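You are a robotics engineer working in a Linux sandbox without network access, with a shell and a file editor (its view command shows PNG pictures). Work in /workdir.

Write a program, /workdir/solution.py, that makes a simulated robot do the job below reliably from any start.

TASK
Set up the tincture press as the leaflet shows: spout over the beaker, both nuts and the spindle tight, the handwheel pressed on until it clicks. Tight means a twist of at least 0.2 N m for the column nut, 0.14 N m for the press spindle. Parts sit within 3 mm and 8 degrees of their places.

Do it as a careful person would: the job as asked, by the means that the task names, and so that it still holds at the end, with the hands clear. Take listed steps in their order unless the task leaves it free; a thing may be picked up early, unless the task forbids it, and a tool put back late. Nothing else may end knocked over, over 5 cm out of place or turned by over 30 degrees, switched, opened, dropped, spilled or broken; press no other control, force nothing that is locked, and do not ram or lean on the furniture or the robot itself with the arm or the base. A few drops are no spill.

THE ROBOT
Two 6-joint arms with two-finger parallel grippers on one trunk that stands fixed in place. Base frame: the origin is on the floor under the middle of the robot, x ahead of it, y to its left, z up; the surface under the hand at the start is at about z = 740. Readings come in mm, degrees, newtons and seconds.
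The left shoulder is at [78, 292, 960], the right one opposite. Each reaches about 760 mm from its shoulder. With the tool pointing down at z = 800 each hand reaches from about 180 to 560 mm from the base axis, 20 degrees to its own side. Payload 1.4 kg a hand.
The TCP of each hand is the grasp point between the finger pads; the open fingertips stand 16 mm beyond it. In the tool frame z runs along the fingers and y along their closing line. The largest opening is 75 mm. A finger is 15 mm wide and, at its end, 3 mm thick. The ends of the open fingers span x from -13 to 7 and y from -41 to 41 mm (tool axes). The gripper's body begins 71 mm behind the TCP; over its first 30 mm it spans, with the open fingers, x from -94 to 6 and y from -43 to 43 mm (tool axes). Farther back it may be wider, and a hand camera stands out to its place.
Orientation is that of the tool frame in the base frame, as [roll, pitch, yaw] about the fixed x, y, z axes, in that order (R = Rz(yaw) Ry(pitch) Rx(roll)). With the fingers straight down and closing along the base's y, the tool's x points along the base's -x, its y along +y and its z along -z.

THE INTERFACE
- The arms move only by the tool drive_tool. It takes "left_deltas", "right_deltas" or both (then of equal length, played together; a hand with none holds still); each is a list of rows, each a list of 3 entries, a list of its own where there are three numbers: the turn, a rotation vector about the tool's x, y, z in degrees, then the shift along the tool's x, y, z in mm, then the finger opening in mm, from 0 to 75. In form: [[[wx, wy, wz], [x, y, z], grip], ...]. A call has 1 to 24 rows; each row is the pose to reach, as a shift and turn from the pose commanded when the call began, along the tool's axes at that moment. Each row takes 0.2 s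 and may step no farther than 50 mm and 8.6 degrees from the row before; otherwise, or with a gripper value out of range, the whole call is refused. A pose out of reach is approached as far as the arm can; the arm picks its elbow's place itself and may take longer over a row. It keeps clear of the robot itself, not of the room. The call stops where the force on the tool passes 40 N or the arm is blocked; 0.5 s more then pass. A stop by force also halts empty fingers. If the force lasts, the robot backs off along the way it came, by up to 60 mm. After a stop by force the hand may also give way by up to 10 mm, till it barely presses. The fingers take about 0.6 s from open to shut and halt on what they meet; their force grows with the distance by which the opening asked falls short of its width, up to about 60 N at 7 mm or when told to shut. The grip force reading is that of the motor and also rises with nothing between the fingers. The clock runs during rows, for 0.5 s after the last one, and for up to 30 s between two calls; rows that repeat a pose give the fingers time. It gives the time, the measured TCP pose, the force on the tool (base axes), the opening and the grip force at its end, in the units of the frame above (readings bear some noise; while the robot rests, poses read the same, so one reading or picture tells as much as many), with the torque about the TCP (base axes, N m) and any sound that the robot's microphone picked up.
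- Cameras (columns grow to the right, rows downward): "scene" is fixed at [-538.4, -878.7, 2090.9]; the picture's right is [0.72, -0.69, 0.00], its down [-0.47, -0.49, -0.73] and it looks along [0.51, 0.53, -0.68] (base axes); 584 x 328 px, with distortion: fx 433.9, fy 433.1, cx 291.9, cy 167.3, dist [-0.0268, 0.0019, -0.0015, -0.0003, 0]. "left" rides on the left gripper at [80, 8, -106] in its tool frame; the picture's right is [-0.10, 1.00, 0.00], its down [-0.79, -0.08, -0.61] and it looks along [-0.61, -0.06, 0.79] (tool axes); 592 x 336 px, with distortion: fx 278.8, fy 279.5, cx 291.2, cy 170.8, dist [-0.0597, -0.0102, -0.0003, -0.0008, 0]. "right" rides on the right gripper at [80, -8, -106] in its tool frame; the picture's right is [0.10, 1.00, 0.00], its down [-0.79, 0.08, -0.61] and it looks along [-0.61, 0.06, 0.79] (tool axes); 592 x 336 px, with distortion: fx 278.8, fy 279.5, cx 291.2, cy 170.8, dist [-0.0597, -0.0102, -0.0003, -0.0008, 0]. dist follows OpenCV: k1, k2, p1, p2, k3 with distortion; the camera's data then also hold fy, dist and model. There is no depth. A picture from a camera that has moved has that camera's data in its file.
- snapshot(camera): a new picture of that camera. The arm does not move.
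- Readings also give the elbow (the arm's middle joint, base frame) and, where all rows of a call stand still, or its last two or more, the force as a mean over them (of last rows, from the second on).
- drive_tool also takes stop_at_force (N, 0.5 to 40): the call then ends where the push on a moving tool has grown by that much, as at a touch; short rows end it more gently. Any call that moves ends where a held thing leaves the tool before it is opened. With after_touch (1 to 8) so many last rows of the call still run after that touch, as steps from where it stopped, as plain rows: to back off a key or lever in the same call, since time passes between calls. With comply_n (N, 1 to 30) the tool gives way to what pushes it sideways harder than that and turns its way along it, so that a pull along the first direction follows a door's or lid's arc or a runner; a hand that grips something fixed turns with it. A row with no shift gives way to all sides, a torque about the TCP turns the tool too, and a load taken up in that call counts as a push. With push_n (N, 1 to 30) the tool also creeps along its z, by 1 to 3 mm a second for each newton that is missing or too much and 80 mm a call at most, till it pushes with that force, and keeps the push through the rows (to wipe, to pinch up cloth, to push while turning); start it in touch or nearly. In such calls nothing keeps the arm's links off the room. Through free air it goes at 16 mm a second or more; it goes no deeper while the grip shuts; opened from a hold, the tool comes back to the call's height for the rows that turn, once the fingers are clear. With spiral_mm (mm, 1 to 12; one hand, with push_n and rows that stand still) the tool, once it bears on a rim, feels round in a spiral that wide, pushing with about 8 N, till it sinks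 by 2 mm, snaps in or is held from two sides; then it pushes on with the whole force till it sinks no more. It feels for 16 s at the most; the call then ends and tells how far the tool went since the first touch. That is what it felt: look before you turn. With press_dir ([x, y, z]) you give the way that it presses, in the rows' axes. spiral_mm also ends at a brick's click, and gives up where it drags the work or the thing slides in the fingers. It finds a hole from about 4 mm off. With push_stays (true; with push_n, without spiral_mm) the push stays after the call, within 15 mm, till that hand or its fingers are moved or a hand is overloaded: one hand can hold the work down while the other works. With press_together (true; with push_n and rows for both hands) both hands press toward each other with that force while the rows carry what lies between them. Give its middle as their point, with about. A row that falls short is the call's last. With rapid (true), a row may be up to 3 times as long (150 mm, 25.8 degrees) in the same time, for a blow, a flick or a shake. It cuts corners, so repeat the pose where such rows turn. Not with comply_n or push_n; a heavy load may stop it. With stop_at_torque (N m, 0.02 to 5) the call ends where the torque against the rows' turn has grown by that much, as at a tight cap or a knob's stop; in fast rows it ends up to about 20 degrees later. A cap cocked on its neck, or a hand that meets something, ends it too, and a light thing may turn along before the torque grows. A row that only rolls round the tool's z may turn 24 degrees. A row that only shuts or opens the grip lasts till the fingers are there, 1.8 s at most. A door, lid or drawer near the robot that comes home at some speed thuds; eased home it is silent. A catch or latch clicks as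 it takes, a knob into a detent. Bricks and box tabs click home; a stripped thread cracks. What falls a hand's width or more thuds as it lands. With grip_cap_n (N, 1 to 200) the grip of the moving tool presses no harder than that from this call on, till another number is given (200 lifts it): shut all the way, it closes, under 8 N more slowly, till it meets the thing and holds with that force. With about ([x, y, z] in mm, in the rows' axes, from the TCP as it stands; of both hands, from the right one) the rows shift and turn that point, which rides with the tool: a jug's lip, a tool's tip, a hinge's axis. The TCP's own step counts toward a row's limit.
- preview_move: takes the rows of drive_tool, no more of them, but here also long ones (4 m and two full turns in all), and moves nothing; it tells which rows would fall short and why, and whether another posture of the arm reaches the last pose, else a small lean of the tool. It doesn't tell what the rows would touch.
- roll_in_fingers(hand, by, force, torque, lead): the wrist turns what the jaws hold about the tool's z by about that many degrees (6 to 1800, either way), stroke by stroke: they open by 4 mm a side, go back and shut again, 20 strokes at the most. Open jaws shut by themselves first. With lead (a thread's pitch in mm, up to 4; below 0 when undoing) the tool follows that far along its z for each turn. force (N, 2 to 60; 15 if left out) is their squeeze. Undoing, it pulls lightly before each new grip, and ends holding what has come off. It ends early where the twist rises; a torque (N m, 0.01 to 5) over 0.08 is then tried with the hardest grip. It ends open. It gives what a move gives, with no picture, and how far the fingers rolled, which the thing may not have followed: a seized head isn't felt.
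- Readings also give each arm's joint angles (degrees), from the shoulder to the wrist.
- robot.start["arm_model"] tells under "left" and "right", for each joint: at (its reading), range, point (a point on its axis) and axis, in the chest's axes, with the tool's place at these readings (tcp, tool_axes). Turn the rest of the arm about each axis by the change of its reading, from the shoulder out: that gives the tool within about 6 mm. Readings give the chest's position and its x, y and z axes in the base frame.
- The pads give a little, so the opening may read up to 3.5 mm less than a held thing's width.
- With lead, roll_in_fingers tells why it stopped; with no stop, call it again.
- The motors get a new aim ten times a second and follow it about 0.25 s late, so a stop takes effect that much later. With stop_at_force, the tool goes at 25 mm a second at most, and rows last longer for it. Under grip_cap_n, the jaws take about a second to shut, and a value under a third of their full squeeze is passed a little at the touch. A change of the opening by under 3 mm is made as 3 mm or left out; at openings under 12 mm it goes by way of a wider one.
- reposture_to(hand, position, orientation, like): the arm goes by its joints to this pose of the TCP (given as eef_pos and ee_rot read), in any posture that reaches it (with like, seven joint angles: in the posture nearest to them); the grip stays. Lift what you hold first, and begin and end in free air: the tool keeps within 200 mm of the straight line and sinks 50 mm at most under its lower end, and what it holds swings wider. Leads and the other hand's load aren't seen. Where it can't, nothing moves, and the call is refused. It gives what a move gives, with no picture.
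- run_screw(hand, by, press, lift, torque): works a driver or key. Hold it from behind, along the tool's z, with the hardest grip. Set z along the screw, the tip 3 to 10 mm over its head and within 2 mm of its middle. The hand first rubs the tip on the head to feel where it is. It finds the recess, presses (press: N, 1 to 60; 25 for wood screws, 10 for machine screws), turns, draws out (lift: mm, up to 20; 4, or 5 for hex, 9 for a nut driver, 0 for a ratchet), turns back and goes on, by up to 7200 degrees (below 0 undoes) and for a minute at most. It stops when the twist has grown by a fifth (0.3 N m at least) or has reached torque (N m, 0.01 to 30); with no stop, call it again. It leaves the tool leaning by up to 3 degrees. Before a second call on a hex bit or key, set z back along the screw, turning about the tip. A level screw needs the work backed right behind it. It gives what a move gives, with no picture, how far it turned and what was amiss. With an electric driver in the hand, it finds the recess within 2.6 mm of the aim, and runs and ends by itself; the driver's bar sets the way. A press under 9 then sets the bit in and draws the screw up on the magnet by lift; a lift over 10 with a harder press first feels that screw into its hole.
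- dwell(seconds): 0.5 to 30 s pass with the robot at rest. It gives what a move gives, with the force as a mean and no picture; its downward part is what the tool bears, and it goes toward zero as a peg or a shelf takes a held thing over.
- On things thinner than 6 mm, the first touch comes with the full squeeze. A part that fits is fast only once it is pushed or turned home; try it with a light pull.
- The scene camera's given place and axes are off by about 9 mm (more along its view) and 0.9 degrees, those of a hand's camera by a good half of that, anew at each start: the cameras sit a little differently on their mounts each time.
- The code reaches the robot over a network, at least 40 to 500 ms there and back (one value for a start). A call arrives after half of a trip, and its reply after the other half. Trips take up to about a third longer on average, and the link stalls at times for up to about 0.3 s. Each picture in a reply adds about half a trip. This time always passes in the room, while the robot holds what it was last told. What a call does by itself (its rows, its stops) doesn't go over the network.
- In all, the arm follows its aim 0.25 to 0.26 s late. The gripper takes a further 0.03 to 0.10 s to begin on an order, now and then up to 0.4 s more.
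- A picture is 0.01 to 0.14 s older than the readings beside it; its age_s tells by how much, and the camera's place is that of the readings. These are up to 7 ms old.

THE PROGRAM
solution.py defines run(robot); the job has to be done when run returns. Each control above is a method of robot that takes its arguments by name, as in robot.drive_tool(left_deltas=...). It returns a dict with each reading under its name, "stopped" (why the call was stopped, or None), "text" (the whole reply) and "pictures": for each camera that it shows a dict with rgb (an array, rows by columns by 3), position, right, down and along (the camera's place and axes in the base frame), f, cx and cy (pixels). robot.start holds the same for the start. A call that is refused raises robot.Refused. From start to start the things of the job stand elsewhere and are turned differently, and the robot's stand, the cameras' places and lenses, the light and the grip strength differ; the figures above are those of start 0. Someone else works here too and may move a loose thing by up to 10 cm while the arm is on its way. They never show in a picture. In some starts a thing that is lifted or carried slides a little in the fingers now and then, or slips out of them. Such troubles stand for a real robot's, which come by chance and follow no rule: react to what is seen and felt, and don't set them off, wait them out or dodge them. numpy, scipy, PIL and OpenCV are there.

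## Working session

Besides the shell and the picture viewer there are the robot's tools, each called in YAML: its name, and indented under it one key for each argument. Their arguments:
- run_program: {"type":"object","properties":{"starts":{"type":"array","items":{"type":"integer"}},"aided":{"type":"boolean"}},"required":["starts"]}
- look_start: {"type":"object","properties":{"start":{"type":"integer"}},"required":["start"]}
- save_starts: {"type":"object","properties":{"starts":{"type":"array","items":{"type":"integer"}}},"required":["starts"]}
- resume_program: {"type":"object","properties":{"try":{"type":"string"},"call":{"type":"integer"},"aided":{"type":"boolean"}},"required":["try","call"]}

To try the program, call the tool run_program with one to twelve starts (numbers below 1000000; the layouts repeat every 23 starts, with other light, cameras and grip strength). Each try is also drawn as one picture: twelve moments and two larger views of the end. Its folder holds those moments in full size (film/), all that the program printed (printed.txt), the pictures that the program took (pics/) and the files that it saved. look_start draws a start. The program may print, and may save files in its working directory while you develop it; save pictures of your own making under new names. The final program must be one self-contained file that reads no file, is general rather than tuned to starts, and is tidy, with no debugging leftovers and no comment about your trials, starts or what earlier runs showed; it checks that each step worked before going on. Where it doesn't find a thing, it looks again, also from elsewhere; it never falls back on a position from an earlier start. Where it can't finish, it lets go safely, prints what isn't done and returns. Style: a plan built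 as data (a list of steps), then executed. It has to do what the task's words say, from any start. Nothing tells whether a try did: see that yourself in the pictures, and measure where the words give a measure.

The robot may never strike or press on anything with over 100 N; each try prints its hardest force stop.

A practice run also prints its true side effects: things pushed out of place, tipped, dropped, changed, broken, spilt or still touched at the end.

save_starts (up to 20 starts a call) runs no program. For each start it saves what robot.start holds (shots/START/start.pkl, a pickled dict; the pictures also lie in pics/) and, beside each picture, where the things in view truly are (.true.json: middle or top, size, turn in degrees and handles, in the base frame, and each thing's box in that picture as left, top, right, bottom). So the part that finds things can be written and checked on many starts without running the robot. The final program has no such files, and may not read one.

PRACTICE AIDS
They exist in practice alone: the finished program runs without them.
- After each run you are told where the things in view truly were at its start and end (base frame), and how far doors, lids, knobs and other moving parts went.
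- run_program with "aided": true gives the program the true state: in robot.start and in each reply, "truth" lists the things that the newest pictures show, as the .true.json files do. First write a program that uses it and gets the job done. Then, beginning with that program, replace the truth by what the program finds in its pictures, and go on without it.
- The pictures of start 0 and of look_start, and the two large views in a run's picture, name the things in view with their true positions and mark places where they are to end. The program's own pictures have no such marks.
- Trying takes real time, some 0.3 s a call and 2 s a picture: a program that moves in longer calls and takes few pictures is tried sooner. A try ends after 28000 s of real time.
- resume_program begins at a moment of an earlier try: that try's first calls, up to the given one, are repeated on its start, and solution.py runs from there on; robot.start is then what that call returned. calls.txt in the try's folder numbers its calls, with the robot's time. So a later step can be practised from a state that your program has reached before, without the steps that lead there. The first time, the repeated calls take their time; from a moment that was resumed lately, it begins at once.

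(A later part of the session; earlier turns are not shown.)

```bash
cd /workdir && cat src/c_vision.py src/d_belief.py
```

```text
# ---------------------------------------------------------------- pictures

def picture_pose(picture):
    return pose(np.c_[picture["right"], picture["down"], picture["along"]], picture["position"])


def screw_motion(x):
    return pose(rot(x[3:]), x[:3])


@dataclass(eq=False)
class Stance:
    """An arm at rest: its joints as read, and by how much they truly differ just now."""
    arm: object
    joints: np.ndarray
    opening: float
    play: np.ndarray = field(default_factory=lambda: np.zeros(6))

    def nudge(self, step):
        self.play = self.play + step

    def true_joints(self):
        return self.joints + self.arm.offset + self.play

    def tool(self):
        return forward(self.arm.side, self.true_joints())

    def hulls(self):
        """Convex pieces of the arm's links and of its hand, in the base frame."""
        points, _, tool = chain(self.arm.side, self.true_joints())
        cube = grid(*[(-1.0, 1.0)] * 3)
        links = [np.vstack([a + cube * r, b + cube * r]) for a, b, r in zip(points[1:4], points[2:5], (56, 44, 36))]
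        own = gripper_hulls(self.arm.side, self.opening) + [grid([-94, 6], [-48, 48], [-170, -71]),
                                                            grid([0, 95], [-22, 22], [-130, -92])]
        return links, [apply(tool, hull) for hull in own]


@dataclass(eq=False)
class Mount:
    """A camera's pose on its gripper."""
    local: np.ndarray

    def nudge(self, step):
        self.local = self.local @ screw_motion(step)


@dataclass(eq=False)
class Thing:
    """A part. `local` is its pose on its parent: the table (None), another thing, or an arm."""
    kind: str
    local: np.ndarray
    parent: object = None
    support: float = 0.0

    def nudge(self, step):
        self.local = self.local @ pose(p=self.shape.middle) @ screw_motion(step) @ pose(p=-self.shape.middle)

    @property
    def shape(self):
        return SHAPES[self.kind]

    @property
    def pose(self):
        return self.local if self.parent is None else self.parent.pose @ self.local

    @property
    def position(self):
        return self.pose[:3, 3]

    @property
    def middle(self):
        return apply(self.pose, self.shape.middle)


class View:
    """A picture from a hand's camera."""

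    def __init__(self, picture, stance):
        self.stance, self.arm, self.rgb = stance, stance.arm, picture["rgb"]
        self.image = cv2.GaussianBlur(self.rgb.astype(np.float32), (0, 0), 0.6)
        self.focal = np.array([picture["f"], picture.get("fy", picture["f"])])
        self.centre = np.array([picture["cx"], picture["cy"]])
        self.lens = picture.get("dist", [0.0] * 5)
        self.size = np.array(self.rgb.shape[1::-1])
        self.covered = np.zeros(self.rgb.shape[:2], np.uint8)
        self.edge_maps = {}

    def camera(self):
        return self.stance.tool() @ self.arm.mount.local

    def project(self, points):
        """Pixels of points given in the camera's frame."""
        z = np.maximum(points[..., 2], 1.0)
        x, y = points[..., 0] / z, points[..., 1] / z
        r = np.minimum(x * x + y * y, 2.4)
        k1, k2, p1, p2, k3 = self.lens
        gain = 1 + r * (k1 + r * (k2 + r * k3))
        return np.stack([x * gain + 2 * p1 * x * y + p2 * (r + 2 * x * x),
                         y * gain + p1 * (r + 2 * y * y) + 2 * p2 * x * y], -1) * self.focal + self.centre

    def pixels(self, points):
        return self.project(apply(inverse(self.camera()), points))

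    def cover_robot(self, other):
        """Marks what the gripper and the arms hide."""
        self.covered[:] = 0
        to_camera = inverse(self.camera())
        hulls = [apply(self.stance.tool(), hull) for hull in gripper_hulls(self.arm.side, self.stance.opening)]
        hulls += self.stance.hulls()[0][:1] + sum(other.hulls(), [])
        hulls += [grid([100, 162], [y, y + 50], [850, 895]) for y in range(-450, 450, 50)]
        for hull in hulls:
            points = apply(to_camera, hull)
            if points[:, 2].max() > 10:
                points[:, 2] = np.maximum(points[:, 2], 10)
                corners = np.clip(self.project(points), -5000, 5000).round().astype(np.int32)
                cv2.fillConvexPoly(self.covered, cv2.convexHull(corners), 1)
        self.covered = cv2.dilate(self.covered, np.ones((7, 7), np.uint8))

    def index(self, uv):
        ij = np.clip(uv + 0.5, 0, self.size - 1).astype(int)
        return ij[..., 1], ij[..., 0]

    def shows(self, uv):
        return (uv > 3).all(-1) & (uv < self.size - 4).all(-1) & (self.covered[self.index(uv)] == 0)

    def sample(self, uv, image=None):
        image = self.image if image is None else image
        found = cv2.remap(image, uv.reshape(len(uv), -1, 2).astype(np.float32), None, cv2.INTER_LINEAR,
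                          borderMode=cv2.BORDER_REPLICATE)
        return found.reshape(uv.shape[:-1] + image.shape[2:])

    def linearise(self, to_camera, points, directions):
        """Pixels of edge points, the edges' normals, and how the pixels move with the points."""
        local = apply(to_camera, points)
        uv = self.project(local)
        moves = (self.project(local[:, None] + 0.05 * to_camera[:3, :3].T) - uv[:, None]) / 0.05
        along = unit(np.einsum("nik,ni->nk", moves, directions))
        return uv, along[:, ::-1] * [1, -1], moves

    def find_edges(self, uv, normals, wire, reach):
        """How far along its normal each edge lies from where it is expected, and how clear it is."""
        steps = np.arange(-reach - 2, reach + 2.01, 0.5)
        along = normals[:, ::-1] * [1, -1]
        profile = self.sample(uv[:, None, None] + steps[:, None, None] * normals[:, None, None]
                              + np.array([-1.5, 0, 1.5])[:, None] * along[:, None, None]).mean(2)
        step_edge = norm(profile[:, 5:-3] - profile[:, 3:-5])
        line = 0.6 * norm(profile[:, 4:-4] - (profile[:, 8:] + profile[:, :-8]) / 2)
        strength, steps = np.where(wire[:, None], line, step_edge), steps[4:-4]
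        peak = np.zeros(strength.shape, bool)
        peak[:, 1:-1] = (strength[:, 1:-1] >= strength[:, :-2]) & (strength[:, 1:-1] > strength[:, 2:])
        best = np.clip((np.sqrt(strength) * peak * np.exp(-(steps / reach) ** 2)).argmax(1), 1, len(steps) - 2)
        rows = np.arange(len(best))
        a, b, c = strength[rows, best - 1], strength[rows, best], strength[rows, best + 1]
        shift = steps[best] + 0.25 * (a - c) / np.minimum(a - 2 * b + c, -1e-6) * peak[rows, best]
        return shift, np.clip((b / (3 + 0.05 * profile.mean((1, 2))) - 0.7) / 1.5, 0, 1) * peak[rows, best]

    def edge_score(self, uv, normals, blur):
        """How much the picture looks like an edge with that normal near those pixels, up to 1."""
        if blur not in self.edge_maps:
            smooth = cv2.GaussianBlur(self.image, (0, 0), 0.7)
            level = 8 * (2 + 0.04 * cv2.GaussianBlur(smooth.mean(2), (0, 0), 3))
            gx, gy = cv2.Sobel(smooth, -1, 1, 0), cv2.Sobel(smooth, -1, 0, 1)
            xx, xy, yy = ((a * b).sum(2) / level ** 2 for a, b in ((gx, gx), (gx, gy), (gy, gy)))
            power = [xx * c * c + 2 * xy * c * s + yy * s * s for c, s, _ in heading(np.arange(8) * 22.5).tolist()]
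            maps = np.array([p / (1 + p) for p in power], np.float32)
            maps = (maps - 0.8 * np.roll(maps, 4, 0)) * (self.covered == 0)
            maps = np.array([cv2.GaussianBlur(m, (0, 0), blur) for m in maps])
            maps[:, [0, -1]] = maps[:, :, [0, -1]] = 0
            self.edge_maps[blur] = (maps * 120).astype(np.int8)
        sector = np.round(np.arctan2(normals[..., 1], normals[..., 0]) * 8 / math.pi).astype(int) % 8
        return self.edge_maps[blur][(sector, *self.index(uv))] / np.float32(120)

    def outline(self, thing, others=()):
        """The edges of a thing that this view should show, in the thing's own frame."""
        camera, T = self.camera(), thing.pose
        eye = camera[:3, 3]
        points, directions, wire = thing.shape.outline(apply(inverse(T), eye))
        world = apply(T, points)
        local = apply(inverse(camera), world)
        seen = (local[:, 2] > 30) & self.shows(self.project(local))
        sight = thing.middle - eye
        for other in [thing] + [other for other in others if other is not thing]:
            to_other = other.middle - eye
            aside = norm(to_other - sight * np.clip(to_other @ sight / (sight @ sight), 0, 1))
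            if seen.any() and aside < thing.shape.radius + other.shape.radius:
                to_local = inverse(other.pose)
                seen[seen] = ~other.shape.hides(apply(to_local, eye), apply(to_local, world[seen]))
        return points[seen], directions[seen], wire[seen]


def find_mount(views, nominal):
    """Where the camera truly sits on the gripper, from the outline of the fingers."""
    side = views[0].arm.side
    mirror = [1, SIGN[side], 1]

    def finger_points(view):
        lines = [(line.reshape(2, 3) + [0, np.sign(line[4]) * view.stance.opening / 2, 0]) * mirror
                 for line in FINGER_EDGES]
        return (np.concatenate(c) for c in zip(*[segment(a, b, norm(b - a) / 14.5) for a, b in lines]))

    def mount(x):
        return pose(rot(x[3:]) @ nominal[:3, :3], nominal[:3, 3] + x[:3])

    shifts = grid(span(14, 1), span(10, 1), span(14, 1))
    score = np.zeros(len(shifts))
    for view in views[:3]:
        points, directions = (column[::2] for column in finger_points(view))
        normals = view.linearise(inverse(nominal), points, directions)[1]
        uv = view.project(apply(inverse(nominal), points - shifts[:, None]))
        grey = np.log(view.image.mean(2) + 15)
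        contrast = view.sample(uv + 2 * normals, grey) - view.sample(uv - 2 * normals, grey)
        score += np.clip(contrast * SIGN[side] * np.repeat(FINGER_DARK_SIDE, 7), -0.6, 0.6).mean(1)
    x = np.r_[shifts[score.argmax()], 0, 0, 0]
    prior = np.array([5, 4, 5, 0.3, 0.3, 0.3]) ** -2.0
    for reach in (4, 3, 2, 2, 2):
        H, b = np.diag(prior), -prior * x
        for view in views:
            points, directions = finger_points(view)
            uv, normals, moves = view.linearise(inverse(mount(x)), points, directions)
            shift, clear = view.find_edges(uv, normals, np.zeros(len(uv), bool), reach)
            slope = np.einsum("nik,nk->ni", moves, normals)
            J = -np.c_[slope, np.radians(np.cross(points - mount(x)[:3, 3], slope))]
            weight = clear * view.shows(uv) / (1 + (shift / (0.2 * reach)) ** 2) * 8 / len(views)
            H, b = H + J.T @ (J * weight[:, None]), b + J.T @ (weight * shift)
        x = x + np.linalg.solve(H, b)
    return mount(x)


# ---------------------------------------------------------------- what is known, and how well

PLAY = np.array([0.22, 0.2, 0.25, 0.3, 0.35, 0.25])
ON_TABLE = np.array([1, 1, 0.03, 0.03, 0.03, 1])


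def offset_prior(side):
    """The joints' true angles differ from the readings in ways that turn the hand more than they shift it."""
    q = np.array([0.0, 16, 82, 82, 90, 0])
    J = twists(side, q, forward(side, q)[:3, 3]) / np.array([3, 3, 3, 2, 1.7, 3])[:, None]
    return inverse(J.T @ J)


def frame_twists(T, origin, about):
    """Per mm and degree along a frame's own axes: the shift of a point riding on it, and its turn."""
    R = T[:3, :3]
    return np.block([[R, np.radians(np.cross(R.T, about - origin)).T], [0 * R, R]])


class Belief:
    """A Kalman filter over the arms' errors and the things' poses, with six unknowns for each."""

    def __init__(self):
        self.keys, self.P, self.things = [], np.zeros((0, 0)), []

    def block(self, key):
        first = 6 * self.keys.index(key)
        return slice(first, first + 6)

    def reset(self, key, spread):
        """Starts afresh on a key, with a covariance or six standard deviations."""
        self.forget(key)
        self.keys.append(key)
        self.P = block_diag(self.P, spread if np.ndim(spread) == 2 else np.diag(np.square(spread)))

    def forget(self, key):
        if key in self.keys:
            self.P = np.delete(np.delete(self.P, self.block(key), 0), self.block(key), 1)
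            self.keys.remove(key)

    def loosen(self, key, spread, kept=1.0):
        block = self.block(key)
        self.P[block] *= kept
        self.P[:, block] *= kept
        self.P[block, block] += np.diag(np.square(spread))

    def follow(self, old, new):
        """The play in an arm's joints changes as it moves."""
        moved = norm(new.joints - old.joints)
        kept = math.exp(-moved / 60) * (1 - 0.3 * min(moved, 1))
        new.play = old.play * kept
        self.keys[self.keys.index(old)] = new
        self.loosen(new, PLAY * math.sqrt(1 - kept ** 2), kept)

    def put(self, thing, parent, local, spread):
        thing.parent, thing.local = parent, local
        self.reset(thing, spread)
        if thing not in self.things:
            self.things.append(thing)

    def nudge(self, step):
        for key, part in zip(self.keys, step.reshape(-1, 6)):
            key.nudge(part)

    def influence(self, owner, about):
        """How each unknown shifts and turns a thing, a view or a stance at a point."""
        M = np.zeros((6, len(self.P)))
        if isinstance(owner, Thing):
            M[:, self.block(owner)] = frame_twists(owner.pose, owner.middle, about)
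            M += self.influence(getattr(owner.parent, "stance", owner.parent), about)
        elif isinstance(owner, View):
            M[:, self.block(owner.arm.mount)] = frame_twists(owner.camera(), owner.camera()[:3, 3], about)
            M += self.influence(owner.stance, about)
        elif owner is not None:
            M[:, self.block(owner)] = M[:, self.block(owner.arm)] = twists(owner.arm.side, owner.true_joints(), about)
        return M

    def relation(self, view, thing):
        return self.influence(thing, thing.middle) - self.influence(view, thing.middle)

    def seek(self, view, thing, budget):
        """The likeliest change of the unknowns that brings the thing's outline near edges, and its score."""
        points, directions, _ = view.outline(thing, self.things)
        if len(points) < 14:
            return 0.0, np.zeros(len(self.P))
        T, every, M = thing.pose, 1 + len(points) // 130, self.relation(view, thing)
        world = apply(T, points[::every])
        uv, normals, moves = view.linearise(inverse(view.camera()), world, directions[::every] @ T[:3, :3].T)
        moves = np.concatenate([moves, np.radians(np.cross((world - thing.middle)[..., None], moves, axis=1))], 1)
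        root = np.linalg.cholesky(M @ self.P @ M.T + np.diag([0.3, 0.3, 0.3, 0.01, 0.01, 0.01]))
        _, sizes, axes = np.linalg.svd(np.einsum("nik,nk->ni", moves, normals) @ root, full_matrices=False)
        reach, step = 3.5 * sizes / math.sqrt(len(uv)), 1.0
        while np.prod(1 + 2 * np.floor(reach / step)) > budget:
            step *= 1.1
        trials = grid(*[span(3.5, 3.5 * step / r) for r in reach + 1e-9])
        trials = trials[norm(trials) < 4.5]
        motions = (trials @ axes @ root.T).astype(np.float32)
        shifts = np.tensordot(motions, moves.astype(np.float32), (1, 1))
        score = view.edge_score(uv.astype(np.float32) + shifts, normals, 1.0 if step < 1.7 else 2.0).mean(1)
        score *= 1 - 0.012 * np.square(trials).sum(1)
        return score.max(), self.P @ M.T @ np.linalg.solve(root @ root.T, motions[score.argmax()])

    def match(self, view, thing, needed=0.4, guesses=None):
        """Lays the thing's outline on a picture's edges. Keeps the result where enough of it is met; tells how much."""
        before, tried = thing.local, []
        for thing.local in [before] if guesses is None else guesses:
            tried.append((*self.seek(view, thing, 12000 if guesses is None else 3000), thing.local))
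        score, x, thing.local = max(tried, key=lambda entry: entry[0])
        if score <= 0:
            thing.local = before
            return 0.0
        self.nudge(x)
        for k, reach in enumerate((3, 3, 2, 2)):
            if k in (0, 2):
                outline = view.outline(thing, self.things)
            if len(outline[0]) < 8:
                support = 0.0
                break
            H, b, met = self.evidence(view, thing, *outline, reach)
            M = self.relation(view, thing)
            gain = self.P @ M.T @ inverse(np.eye(6) + H @ M @ self.P @ M.T)
            step = gain @ (b + H @ M @ x) - x
            self.nudge(step)
            x += step
            support = met / max(len(outline[0]), 24)
        if support < needed:
            self.nudge(-x)
            thing.local = before
        else:
            P = self.P - gain @ H @ M @ self.P
            self.P = (P + P.T) / 2
        return support

    def let_slip(self, thing, amount=1.0):
        """A held thing may have slid and swung between the pads."""
        B = inverse(frame_twists(thing.local, apply(thing.local, thing.shape.middle), np.zeros(3)))
        block = self.block(thing)
        self.P[block, block] += amount ** 2 * B @ np.diag(np.square([0.6, 0.1, 0.6, 0.3, 1.5, 0.3])) @ B.T

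    @staticmethod
    def evidence(view, thing, points, directions, wire, reach):
        """What a picture's edges say about a shift and turn of the thing, allowing for flaws of its model."""
        T, about, camera = thing.pose, thing.middle, view.camera()
        world = apply(T, points)
        uv, normals, moves = view.linearise(inverse(camera), world, directions @ T[:3, :3].T)
        shift, clear = view.find_edges(uv, normals, wire, reach)
        slope = np.einsum("nik,nk->ni", moves, normals)
        J = np.c_[slope, np.radians(np.cross(world - about, slope))]
        weight = clear / (1 + (shift / (0.3 * reach)) ** 2) * 3 / math.sqrt(1 + len(points) / 60)
        H, b = J.T @ (J * weight[:, None]), J.T @ (weight * shift)
        sight = about - camera[:3, 3]
        blur = 0.1 + 0.0004 * norm(sight)
        flaws = block_diag(blur ** 2 * (np.eye(3) + np.outer(sight, sight) / thing.shape.radius ** 2 / 2),
                           (40 * blur / thing.shape.radius) ** 2 * np.eye(3))
        damping = inverse(np.eye(6) + H @ flaws)
        return damping @ H, damping @ b, np.count_nonzero((clear > 0.2) & (np.abs(shift) < 1.2))
```

```bash
cd /workdir && cat src/e_arms.py
```

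```text
# ---------------------------------------------------------------- the arms

STICTION = np.array([0.5, 1.2, 1.05, 1.15, 0.78, 0.72])
DRAG = np.array([0.25, 0.7, 0.65, 0.7, 0.5, 0.5])
SAG = np.array([0, 0.15, 0.15, 0, 0, 0])
STIFFNESS = np.radians([80.0, 80, 80, 10, 10, 10])
ROWS = 24


class Setback(Exception):
    """A step did not turn out as meant."""


class Link:
    """The robot, with a clock that tells how long each call took."""

    def __init__(self, robot):
        self.robot, self.start = robot, robot.start
        self.lead, self.took = robot.start["time_s"] - time.process_time(), 0.0

    def call(self, name, **arguments):
        began = time.process_time() + self.lead
        try:
            reply = getattr(self.robot, name)(**arguments)
        except self.robot.Refused as refusal:
            raise Setback(f"{name} was refused: {refusal}") from None
        if "time_s" in reply:
            self.lead, self.took = reply["time_s"] - time.process_time(), reply["time_s"] - began
        return reply


def read_joints(reply, side):
    R = Rotation.from_euler("xyz", reply[side + "_ee_rot"], degrees=True).as_matrix()
    return solve(side, pose(R, reply[side + "_eef_pos"]))


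def row_length(A, B, shift, turn):
    angle = np.degrees(np.arccos(np.clip(((A[..., :3, :3] * B[..., :3, :3]).sum((-1, -2)) - 1) / 2, -1, 1)))
    return np.maximum(norm(A[..., :3, 3] - B[..., :3, 3]) / shift, angle / turn)


class Arm:
    """One arm. Poses given to it are true ones; it allows for its joints' offsets and friction."""

    def __init__(self, robot, side, belief):
        self.robot, self.side, self.belief = robot, side, belief
        self.offset, self.droop = np.zeros(6), np.zeros(6)
        self.stance = Stance(self, read_joints(robot.start, side), robot.start[side + "_opening"])
        self.aim, self.grip = self.stance.joints, 75.0
        self.nominal = inverse(self.stance.tool()) @ picture_pose(robot.start["pictures"][side])
        self.mount = Mount(self.nominal)
        self.other = self.held = None
        belief.reset(self, offset_prior(side))
        belief.reset(self.stance, PLAY)
        belief.reset(self.mount, (0.5, 0.5, 0.7, 0.3, 0.3, 0.3))

    def nudge(self, step):
        self.offset = self.offset + step

    @property
    def pose(self):
        return self.stance.tool()

    @property
    def joints(self):
        return self.stance.joints

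    @property
    def opening(self):
        return self.stance.opening

    @property
    def sag(self):
        """How far the joints rest beyond their aims, under the arm's weight and its load's."""
        load = 0 if self.held is None else self.strain(self.held.middle, -UP * HANDLING[self.held.kind].weight)
        return SAG + self.droop + load

    @property
    def friction(self):
        """The shoulder's friction grows with the reach."""
        reach = norm(self.pose[:2, 3] - shoulder(self.side)[:2])
        return np.array([1, 0.55 + reach / 900, 1, 1, 1, 1])

    def take_in(self, reply):
        old, self.stance = self.stance, Stance(self, read_joints(reply, self.side), reply[self.side + "_opening"])
        self.belief.follow(old, self.stance)

    def joints_for(self, T):
        q = solve(self.side, T)
        if np.min(slack(q)) < -5:
            raise Setback("a pose is out of reach")
        return q - self.offset - self.stance.play

    def regain(self, q):
        """Gives the arm a known aim."""
        T = forward(self.side, q)
        self.take_in(self.robot.call(
            "reposture_to", hand=self.side, position=T[:3, 3].tolist(),
            orientation=Rotation.from_matrix(T[:3, :3]).as_euler("xyz", degrees=True).tolist()))
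        self.aim = q

    def pace(self, waypoints, shift=45.0, turn=8.0):
        """Joint angles row by row along waypoints, easing in and out."""
        fine = np.vstack([waypoints[0]] + [np.linspace(a, b, 2 + int(np.abs(b - a).max() / 3))[1:]
                                           for a, b in zip(waypoints, waypoints[1:])])
        poses = forward(self.side, fine)
        covered = np.r_[0, np.cumsum(row_length(poses[:-1], poses[1:], shift, turn) + 1e-6)]
        steps = np.ones(math.ceil(covered[-1]) + (covered[-1] > 2))
        if covered[-1] > 2:
            steps[[0, -1]] = 0.5
        marks = np.cumsum(steps) / steps.sum() * covered[-1]
        return list(np.array([np.interp(marks, covered, column) for column in fine.T]).T)

    def line(self, poses, shift=20.0, turn=8.0):
        """Rows that take the tool along straight lines through the poses."""
        path = [self.pose]
        for B in poses:
            A, n = path[-1], 1 + int(row_length(path[-1], B, 15, 4))
            path += [between(A, B, (k + 1) / n) for k in range(n)]
        return self.pace(self.joints_for(np.array(path)), shift, turn)

    def led(self, rows):
        """Rows whose aims lead each moving joint by its friction."""
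        rates = np.diff([self.joints] + rows, axis=0)
        return list(rows - self.sag + DRAG * self.friction * np.clip(rates / 0.15, -1, 1))

    def shaken(self, q, size=1.6, rows=12):
        """Rows that shake the joints less and less, so that friction holds none of them off its aim."""
        swings = np.linspace(size, 0.7, rows) * np.cos(np.arange(rows) * math.pi / 2)
        return list(q - self.sag + np.outer(np.r_[swings, 0], STICTION * self.friction * [1, 1, -1, 1, 1, 1]))

    def strain(self, about, force=(0, 0, 0), torque=(0, 0, 0)):
        """How far the aim must lie beyond the soft joints for the tool to give a force (N) and torque (N m)."""
        J = twists(self.side, self.stance.true_joints(), about)
        return (np.degrees(J[:3]).T @ force / 1000 + J[3:].T @ torque) / STIFFNESS

    def wrench(self, about):
        """The force and torque that the tool gives, from how far the joints lag."""
        J = twists(self.side, self.stance.true_joints(), about)
        return np.linalg.solve(np.vstack([np.degrees(J[:3]) / 1000, J[3:]]).T,
                               (self.aim + self.sag - self.joints) * STIFFNESS)

    def run(self, rows, grips=None, **options):
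        """Plays rows of joint angles, with an opening for each or one for all."""
        return drive({self: (rows, grips)}, **options)

    def glide(self, *poses, speed=20.0, grip=None):
        rows = self.led(self.line(poses, speed))
        return self.run(rows + rows[-1:], grip)

    def settle(self, *poses, speed=20.0, size=1.6, grip=None):
        """Goes to a pose in free air as exactly as the arm can, and learns how it droops there."""
        rows = self.line(poses, speed)
        self.run(self.led(rows) + self.shaken(rows[-1], size), grip)
        miss = self.joints - rows[-1]
        if np.abs(miss).max() < 0.8:
            self.droop = np.clip(self.droop + 0.5 * miss, -0.5, 0.5)
        return miss

    def push(self, T, about, force, speed=4.0, size=1.3):
        """Goes to a pose while bearing down on a point with a force, and shakes."""
        rows = [q + self.strain(about, -force * UP) for q in self.line([T], speed)]
        return self.run(self.led(rows) + self.shaken(rows[-1], size))

    def relax(self):
        """Takes the strain off the joints where they stand."""
        self.run(list(np.linspace(self.aim, self.joints - self.sag, 3)[1:]))

    def jaws(self, opening, rows=4, **options):
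        return self.run([self.aim] * rows, opening, **options)

    def look(self):
        picture = self.robot.call("snapshot", camera=self.side)["pictures"][self.side]
        self.stance.joints = solve(self.side, picture_pose(picture) @ inverse(self.nominal))
        view = View(picture, self.stance)
        view.cover_robot(self.other.stance)
        return view


def drive(moves, **options):
    """Plays rows for one arm or both. Returns the replies' text."""
    plans = {}
    for arm, (rows, grips) in moves.items():
        grips = np.broadcast_to(arm.grip if grips is None else grips, len(rows))
        plan, last = [], arm.aim
        for q, grip in zip(rows, grips):
            q = np.clip(q, LOW + 0.3, HIGH - 0.3)
            n = max(1, math.ceil(row_length(forward(arm.side, last), forward(arm.side, q), 49, 8.5)))
            n += n > 1
            plan += [(last + (q - last) * (k + 1) / n, float(np.clip(grip, 0, 75))) for k in range(n)]
            last = q
        plans[arm] = plan
    count = max(map(len, plans.values()))
    text = ""
    for first in range(0, count, ROWS):
        deltas = {}
        for arm, plan in plans.items():
            part = (plan + plan[-1:] * (count - len(plan)))[first:first + ROWS]
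            back = inverse(forward(arm.side, arm.aim))
            steps = [(back @ forward(arm.side, q), grip) for q, grip in part]
            deltas[arm.side + "_deltas"] = [[rotvec(D[:3, :3]).tolist(), D[:3, 3].tolist(), grip] for D, grip in steps]
            arm.aim, arm.grip = part[-1]
        reply = arm.robot.call("drive_tool", **deltas, **options)
        text += reply["text"]
        for arm in plans:
            arm.take_in(reply)
        if reply["stopped"]:
            for arm in plans:
                arm.aim = arm.joints
            raise Setback(reply["stopped"])
        if arm.robot.took < 0.2 * len(part) + 0.3:
            for arm in plans:
                arm.regain(arm.joints)
            raise Setback("the arm held back from the robot's body")
    return text
```

```bash
cd /workdir && cat src/f_planning.py src/g_worker.py
```

```text
# ---------------------------------------------------------------- grips and free paths

ANY_TURN = np.arange(0, 360, 7.5)
PAD = np.array([[7.0, 0, -10], [7, 0, 16], [-8, 0, 16], [-29, 0, -10]])
PITCHES = np.arange(-20.0, 61, 5)


def pinch(tip_height, rise, pitches=PITCHES, at=(0.0, 0.0), yaw=0.0):
    """Hand poses with the tips at a height and the pads' middle, `rise` higher, on a vertical line."""
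    hands = hand_pose(np.zeros(3), 0, pitches)
    rim = apply(hands, np.vstack([np.linspace(a, b, 60) for a, b in zip(PAD, np.roll(PAD, 1, 0))]))
    lowest = rim[..., 2].min(1)
    across = np.ma.masked_where(np.abs(rim[..., 2] - lowest[:, None] - rise) > 0.5, rim[..., 0])
    places = np.c_[-(across.min(1) + across.max(1)).data / 2, 0 * lowest, tip_height - lowest]
    return pose(rot_z(yaw), [*at, 0]) @ shifted(hands, places)


@dataclass
class Handling:
    """How a kind of part is held: hand poses in its frame, and the turns that leave it looking the same."""
    grips: np.ndarray
    width: float
    force: float = 30.0
    weight: float = 0.4
    turns: tuple = tuple(ANY_TURN)
    gap: float = 20.0
    release: float = 10.0
    resting: np.ndarray = field(default_factory=pose)


HANDLING = {
    "beaker": Handling(pinch(18, 8), 40, force=12),
    "pan": Handling(np.vstack([pinch(7, 7, PITCHES[::2], 37.3 * heading(a)[:2], a + way)
                               for a in range(-45, 226, 15) for way in (90, -90)]), 1.5, turns=(0,), gap=22, release=13),
    "plate": Handling(pinch(2.5, 4), 53, gap=18, release=5),
    "basket": Handling(pinch(45, 8), 58, force=20, gap=17),
    "herb": Handling(pinch(34, 5), 48, force=6, weight=0.2),
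    "piston": Handling(pinch(15, 6), 21.6),
    "block": Handling(pinch(6, 8), 44),
    "bar": Handling(np.vstack([pinch(3, 7, at=(x, 0)) for x in (0,)]), 30, force=60, weight=1.0,
                    turns=(0, 180)),
    "nut": Handling(pinch(3, 6), 28, force=60, weight=0.3),
    "spindle": Handling(np.vstack([hand_pose(65.5 * UP, yaw, way * np.arange(30.0, 141, 7.5)) @ pose(p=[2, 0, -8])
                                   for yaw, way in ((0, 1), (180, -1))]), 26,
                        force=60, weight=0.9, resting=pose(rot_y(-83), [0, 0, 6.5]) @ pose(rot_z(180))),
    "wheel": Handling(pinch(4, 7), 58, force=60, gap=17),
}


def backed_off(T, by):
    """Hand poses drawn back and up, so that what was between the fingers stays in view."""
    return shifted(T, by * unit(0.5 * UP - T[..., :3, 2]))


class Room:
    """Judges postures and paths by their distance from the things, the table and the robot itself."""

    def __init__(self, things):
        self.things, self.beyond = things, None

    def mark_free(self):
        """Unknown furniture may stand anywhere but between the robot and the parts."""
        unknown = np.ones((200, 200), np.uint8)
        for thing in self.things:
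            points = apply(thing.pose, thing.shape.skin)[:, :2]
            for side in SIGN if abs(thing.position[1]) < 150 else ["left" if thing.position[1] > 0 else "right"]:
                corners = np.vstack([points, shoulder(side)[:2], [0, 0]])
                cv2.fillConvexPoly(unknown, cv2.convexHull((corners[:, ::-1] / 10 + [100, 50]).astype(np.int32)), 0)
        self.beyond = 10 * cv2.distanceTransform(unknown, cv2.DIST_L2, 3)

    def outside(self, points):
        cells = np.clip(points[..., :2] / 10 + [50, 100], 0, 199).astype(int)
        return self.beyond[cells[..., 0], cells[..., 1]]

    @staticmethod
    def gaps(points, radii, shape, T):
        """Per posture, the least distance of the balls from a shape."""
        near = norm(points - apply(T, shape.middle)) - radii < shape.radius + 40
        found = np.full(near.shape, 40.0)
        found[near] = shape.distance(apply(inverse(T), points[near])) - np.broadcast_to(radii, near.shape)[near]
        return found.min(-1)

    def clearances(self, side, q, opening, skip=(), load=None):
        """Per posture: the distances from the table, from unknown furniture, the platform and each thing."""
        points, radii = arm_balls(side, q, opening)
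        if load is not None:
            points = np.concatenate([points, apply(forward(side, q), load)], -2)
            radii = np.r_[radii, np.zeros(len(load))]
        points, height = points.astype(np.float32), points[..., 2] - radii - TABLE
        room = np.maximum(70 + 0.45 * height - self.outside(points) - radii, height - 280)
        platform = self.gaps(points[:, 6:], (radii + np.where(radii > 34, 22, 6))[6:], PLATFORM, pose())
        return np.stack([height.min(-1), room.min(-1), platform]
                        + [self.gaps(points, radii, thing.shape, thing.pose)
                           for thing in self.things if thing not in skip and not isinstance(thing.parent, Arm)], -1)

    def costs(self, side, stages, skip=()):
        """How awkward each candidate is. A stage is the candidates' hand poses, an opening and what is carried."""
        shape = stages[0][0].shape[:-2]
        postures = [solve(side, hands).reshape(-1, 6) for hands, _ in stages]
        least = np.min([slack(q) for q in postures], 0)
        costs = np.where(least > 4, 3 * np.exp(-least / 6) + ((postures[0][:, 4] - 90) / 70) ** 2, np.inf)
        open_ones = np.flatnonzero(np.isfinite(costs))
        for part in np.array_split(open_ones, 1 + len(open_ones) // 300) if len(open_ones) else ():
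            gaps = np.min([self.clearances(side, q[part], opening, skip) for q, (_, opening) in zip(postures, stages)], 0)
            costs[part] += 2 * np.exp(-np.maximum(gaps[:, 2:], 0) / 6).sum(1) + np.maximum(-gaps[:, 1], 0) / 15
            costs[part[(gaps[:, 0] < 0.5) | (gaps[:, 2:].min(1) < 0.5)]] = np.inf
        return costs.reshape(shape)

    def table_costs(self, side, thing, places, grips):
        """For each place and grip: taking the thing from the table or setting it down."""
        hands, handling = places[:, None] @ grips, HANDLING[thing.kind]
        opening = min(75, handling.width + handling.gap)
        return self.costs(side, [(T, opening) for T in (hands, raised(hands, 20), backed_off(hands, 35),
                                                        backed_off(hands, 70))], [thing])

    def seat_costs(self, side, thing, seats, grips, rise):
        """For each seat and grip: lowering the thing from `rise` above it and drawing the hand back."""
        hands, handling = seats[:, None] @ grips, HANDLING[thing.kind]
        opening = min(75, handling.width + handling.release)
        stages = (hands, raised(hands, rise), backed_off(hands, 15), backed_off(hands, 30))
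        return self.costs(side, [(T, opening) for T in stages], [thing])

    def margins(self, arm, q, opening):
        load = None if arm.held is None else apply(arm.held.local, arm.held.shape.skin)
        gaps = self.clearances(arm.side, q, opening, load=load)
        gaps[:, 1] += 40
        own, radii = arm_balls(arm.side, q, opening)
        other, other_radii = arm_balls(arm.other.side, arm.other.stance.true_joints(), arm.other.opening)
        big, other_big = radii > 5, other_radii > 5
        apart = norm(own[:, big, None] - other[other_big]) - radii[big, None] - other_radii[other_big]
        return np.minimum(gaps.min(1), apart.min((1, 2)) - 50)

    def vantage(self, arm, points):
        """A posture from which the arm's camera sees the points, from another side than the other hand's does."""
        target, other = points.mean(0), arm.other
        azimuth, elevation, distance, aside, below = grid(np.arange(0, 360, 15.0), [15, 28, 42], [260, 320, 390, 480],
                                                          [-24, 0, 24], [12, 20]).T
        eyes = target + distance[:, None] * (rot_z(azimuth) @ rot_y(-elevation))[..., 0]
        hands = hand_pose(np.zeros(3), azimuth + 180 + aside, 52 - elevation + below)
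        q = solve(arm.side, shifted(hands, eyes - apply(hands, arm.mount.local[:3, 3])))
        across = np.abs(heading(azimuth - bearing(apply(other.pose, other.mount.local[:3, 3]) - target))[:, 1])
        costs = distance / 250 / (0.3 + across) + np.abs(elevation - 28) / 80 + np.exp(-slack(q) / 6) + norm(q - arm.joints) / 600
        order = [k for k in np.argsort(costs) if slack(q[k]) > 5][:400]
        balls, radii = arm_balls(other.side, other.stance.true_joints(), other.opening)
        best = (np.inf, None)
        for k in order:
            if costs[k] < best[0] and self.margins(arm, q[k][None], 0)[0] > 25:
                rays = unit(eyes[k] - points)[:, None]
                to_balls = balls - points[:, None]
                along = np.clip((to_balls * rays).sum(-1), 0, distance[k])
                hidden = (norm(to_balls - along[..., None] * rays) < 0.8 * radii + 3).any(1)
                for thing in self.things:
                    to_local = inverse(thing.pose)
                    hidden |= thing.shape.hides(apply(to_local, eyes[k]), apply(to_local, points + 16 * rays[:, 0]))
                best = min(best, (costs[k] + 3 * hidden.mean(), k))
        return None if best[1] is None else q[best[1]]

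    def route(self, arm, goal, opening):
        """The shortest of some paths through the joints' space that keeps clear of everything."""
        start = arm.stance.true_joints()
        ends = forward(arm.side, np.array([start, goal]))[:, :3, 3]
        at_ends = np.minimum(self.margins(arm, np.array([start, goal]), opening), 30)
        lifts = np.array([[0, a, b, -a - b, 0, 0] for a, b in (
            (0, 0), (-8, 4), (-12, 0), (-18, 10), (-22, 0), (0, -14), (-12, -14), (-32, 22), (-35, 5), (-55, 30),
            (-55, 10), (-25, -20), (-75, 40))])
        nodes = [np.clip(q + lifts, LOW + 3, HIGH - 3) for q in (start, goal)]
        nodes[0][0], nodes[1][0] = start, goal

        @functools.lru_cache(maxsize=None)
        def shortfall(a, b):
            qa, qb = nodes[a[0]][a[1]], nodes[b[0]][b[1]]
            q = np.linspace(qa, qb, 2 + int(np.abs(qb - qa).max() / 2.5))
            wanted = np.minimum((at_ends + 0.2 * norm(forward(arm.side, q)[:, None, :3, 3] - ends)).min(1), 33) - 4
            return (wanted - self.margins(arm, q, opening)).max()

        def waypoints(path):
            return [nodes[end][k] for end, k in path]

        def flaw(path):
            worst = 0.0
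            for leg in (0, 2, 1):
                worst = max(worst, shortfall(path[leg], path[leg + 1]) if worst < 12 else 0)
            return worst

        paths = [((0, 0), (0, a), (1, b), (1, 0)) for a in range(len(lifts)) for b in range(len(lifts))]
        paths.sort(key=lambda path: norm(np.diff(waypoints(path), axis=0)).sum())
        best = next((path for path in paths if flaw(path) <= 0), None) or min(paths, key=flaw)
        if flaw(best) >= 12:
            raise Setback("no free path")
        return np.array(waypoints(best))


# ---------------------------------------------------------------- looking, fetching, seating

def turns_of(thing):
    return pose(rot_z(np.array(HANDLING[thing.kind].turns, float)))


def best_of(costs):
    return np.unravel_index(costs.argmin(), costs.shape)


class Worker:
    def __init__(self, robot):
        self.belief = Belief()
        self.things = self.belief.things
        self.room = Room(self.things)
        self.link = Link(robot)
        self.arms = [Arm(self.link, side, self.belief) for side in SIGN]
        self.arms[0].other, self.arms[1].other = self.arms[::-1]

    def see(self, arms, *wanted, guesses=None):
        """Takes pictures and updates the wanted things, then whatever else shows well."""
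        self.views = [arm.look() for arm in arms]
        for thing in wanted:
            thing.support = 0.0
        for view in self.views:
            for thing in wanted:
                tried = guesses if thing is wanted[-1] and view is self.views[0] else None
                thing.support = max(thing.support, self.belief.match(view, thing, 0.4, tried))
            for thing in self.things:
                if thing not in wanted and norm(thing.middle - view.camera()[:3, 3]) < 420:
                    self.belief.match(view, thing, 0.65)
        return all(thing.support >= 0.4 for thing in wanted)

    def travel(self, arm, goal, opening=None):
        """Takes the arm to a pose or a posture along a free path."""
        q = solve(arm.side, goal) if goal.ndim == 2 else goal
        path = self.room.route(arm, q, arm.opening if opening is None else max(opening, arm.opening))
        arm.droop = np.zeros(6)
        rows = arm.led(arm.pace(path - arm.offset - arm.stance.play))
        arm.run(rows + rows[-1:], opening)

    def park(self, arm):
        q = solve(arm.side, hand_pose(shoulder(arm.side) + [190, 70 * SIGN[arm.side], 70], 20 * SIGN[arm.side], 10))
        if norm(q - arm.joints) > 15:
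            self.travel(arm, q)

    def places_of(self, thing):
        return thing.pose @ (np.eye(4)[None] if thing.kind == "spindle" else turns_of(thing))

    def pick(self, arm, thing, grip):
        handling = HANDLING[thing.kind]
        self.park(arm.other)
        self.travel(arm, backed_off(thing.pose @ grip, 70), min(75, handling.width + handling.gap))
        self.belief.loosen(thing, 3 * ON_TABLE)
        if not self.see([arm], thing):
            raise Setback(f"the {thing.kind} is not where it was")
        arm.glide(backed_off(thing.pose @ grip, 22))
        self.see([arm], thing)
        arm.glide(thing.pose @ grip, speed=8)
        if norm(arm.pose[:3, 3] - (thing.pose @ grip)[:3, 3]) > 2:
            arm.settle(thing.pose @ grip)
        self.see([arm], thing)
        arm.jaws(0, 5, grip_cap_n=handling.force)
        if not -5 < arm.opening - handling.width < 3:
            raise Setback(f"the jaws missed the {thing.kind}")
        local = inverse(arm.pose) @ thing.pose
        local[1, 3] = inverse(grip)[1, 3]
        self.belief.put(thing, arm, local, (1.5, 1.5, 1, 2, 2, 2))
        arm.held = thing
        arm.glide(raised(arm.pose, 20), backed_off(raised(arm.pose, 20), 30), speed=15)
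        swings = [inverse(arm.pose) @ turned(thing.pose, angle, arm.pose[:3, 3]) for angle in span(30, 5)]
        return self.see([arm], thing, guesses=swings if thing.kind == "pan" else None)

    def let_go(self, arm, parent, local, spread):
        thing, handling = arm.held, HANDLING[arm.held.kind]
        arm.jaws(min(75, handling.width + handling.release), 3)
        self.belief.put(thing, parent, local, spread)
        arm.held = None
        arm.glide(backed_off(arm.pose, 30), speed=10)

    def set_down(self, arm, place):
        thing = arm.held
        self.travel(arm, raised(place @ inverse(thing.local), 30))
        self.see([arm], thing)
        arm.settle(raised(place @ inverse(thing.local), -1), speed=8)
        T = thing.pose
        self.let_go(arm, None, pose(place[:3, :3], [*T[:2, 3], place[2, 3]]), 3 * ON_TABLE)
        self.see([arm], thing)

    def free_spots(self, thing):
        """Places on the table, known to be there, with room around them."""
        others = [t for t in self.things if t is not thing]
        hull = cv2.convexHull(np.array([t.position[:2] for t in self.things], np.float32))
        spots = np.array([[x, y, TABLE + 5] for x, y in grid(np.arange(260.0, 620, 30), span(600, 30))
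                          if cv2.pointPolygonTest(hull, (x, y), True) > -5])
        gap = np.min([t.shape.distance(apply(inverse(t.pose), spots)) for t in others], 0)
        gap -= norm(np.maximum(thing.shape.high, -thing.shape.low)[:2]) if thing.kind != "spindle" else 60
        far = np.max([norm(spots[:, :2] - shoulder(side)[:2]) for side in SIGN], 0)
        order = np.argsort(np.maximum(far, 430) - 4 * np.minimum(gap, 50))
        return [spots[k] for k in order if gap[k] > 8][:6]

    def fetch(self, thing, seats, rise):
        """Gets the thing into a hand that can seat it, by way of a free spot on the table where need be."""
        handling = HANDLING[thing.kind]
        grips = handling.grips
        for _ in range(3):
            places = self.places_of(thing)
            take = np.array([self.room.table_costs(arm.side, thing, places, grips) for arm in self.arms])
            give = np.array([self.room.seat_costs(arm.side, thing, seats, grips, rise).min(0) for arm in self.arms])
            costs, via = take + give[:, None], None
            if costs.min() > take.min() + give.min() + 1.5 or np.isinf(costs.min()):
                for x, y, _ in self.free_spots(thing):
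                    stops = on_table(x, y, np.arange(0, 360, 20.0)) @ handling.resting
                    there = np.array([self.room.table_costs(arm.side, thing, stops, grips) for arm in self.arms])
                    onward = there + (there + give[:, None]).min((0, 2))[:, None] + 1.5
                    if len(handling.turns) > 2 and thing.kind != "spindle":
                        onward = there + (there + give[:, None]).min() + 1.5
                    total = take + onward.min(1)[:, None]
                    if total.min() < costs.min():
                        a, _, g = best_of(total)
                        costs, via = total, stops[onward[a, :, g].argmin()]
            if np.isinf(costs.min()):
                raise Setback(f"no way to take the {thing.kind}")
            a, k, g = best_of(costs)
            arm, grip = self.arms[a], inverse(thing.pose) @ places[k] @ grips[g]
            self.pick(arm, thing, grip)
            if via is None:
                return arm
            self.set_down(arm, via @ inverse(grip @ inverse(grips[g])))
        raise Setback(f"could not bring the {thing.kind} within reach")
```

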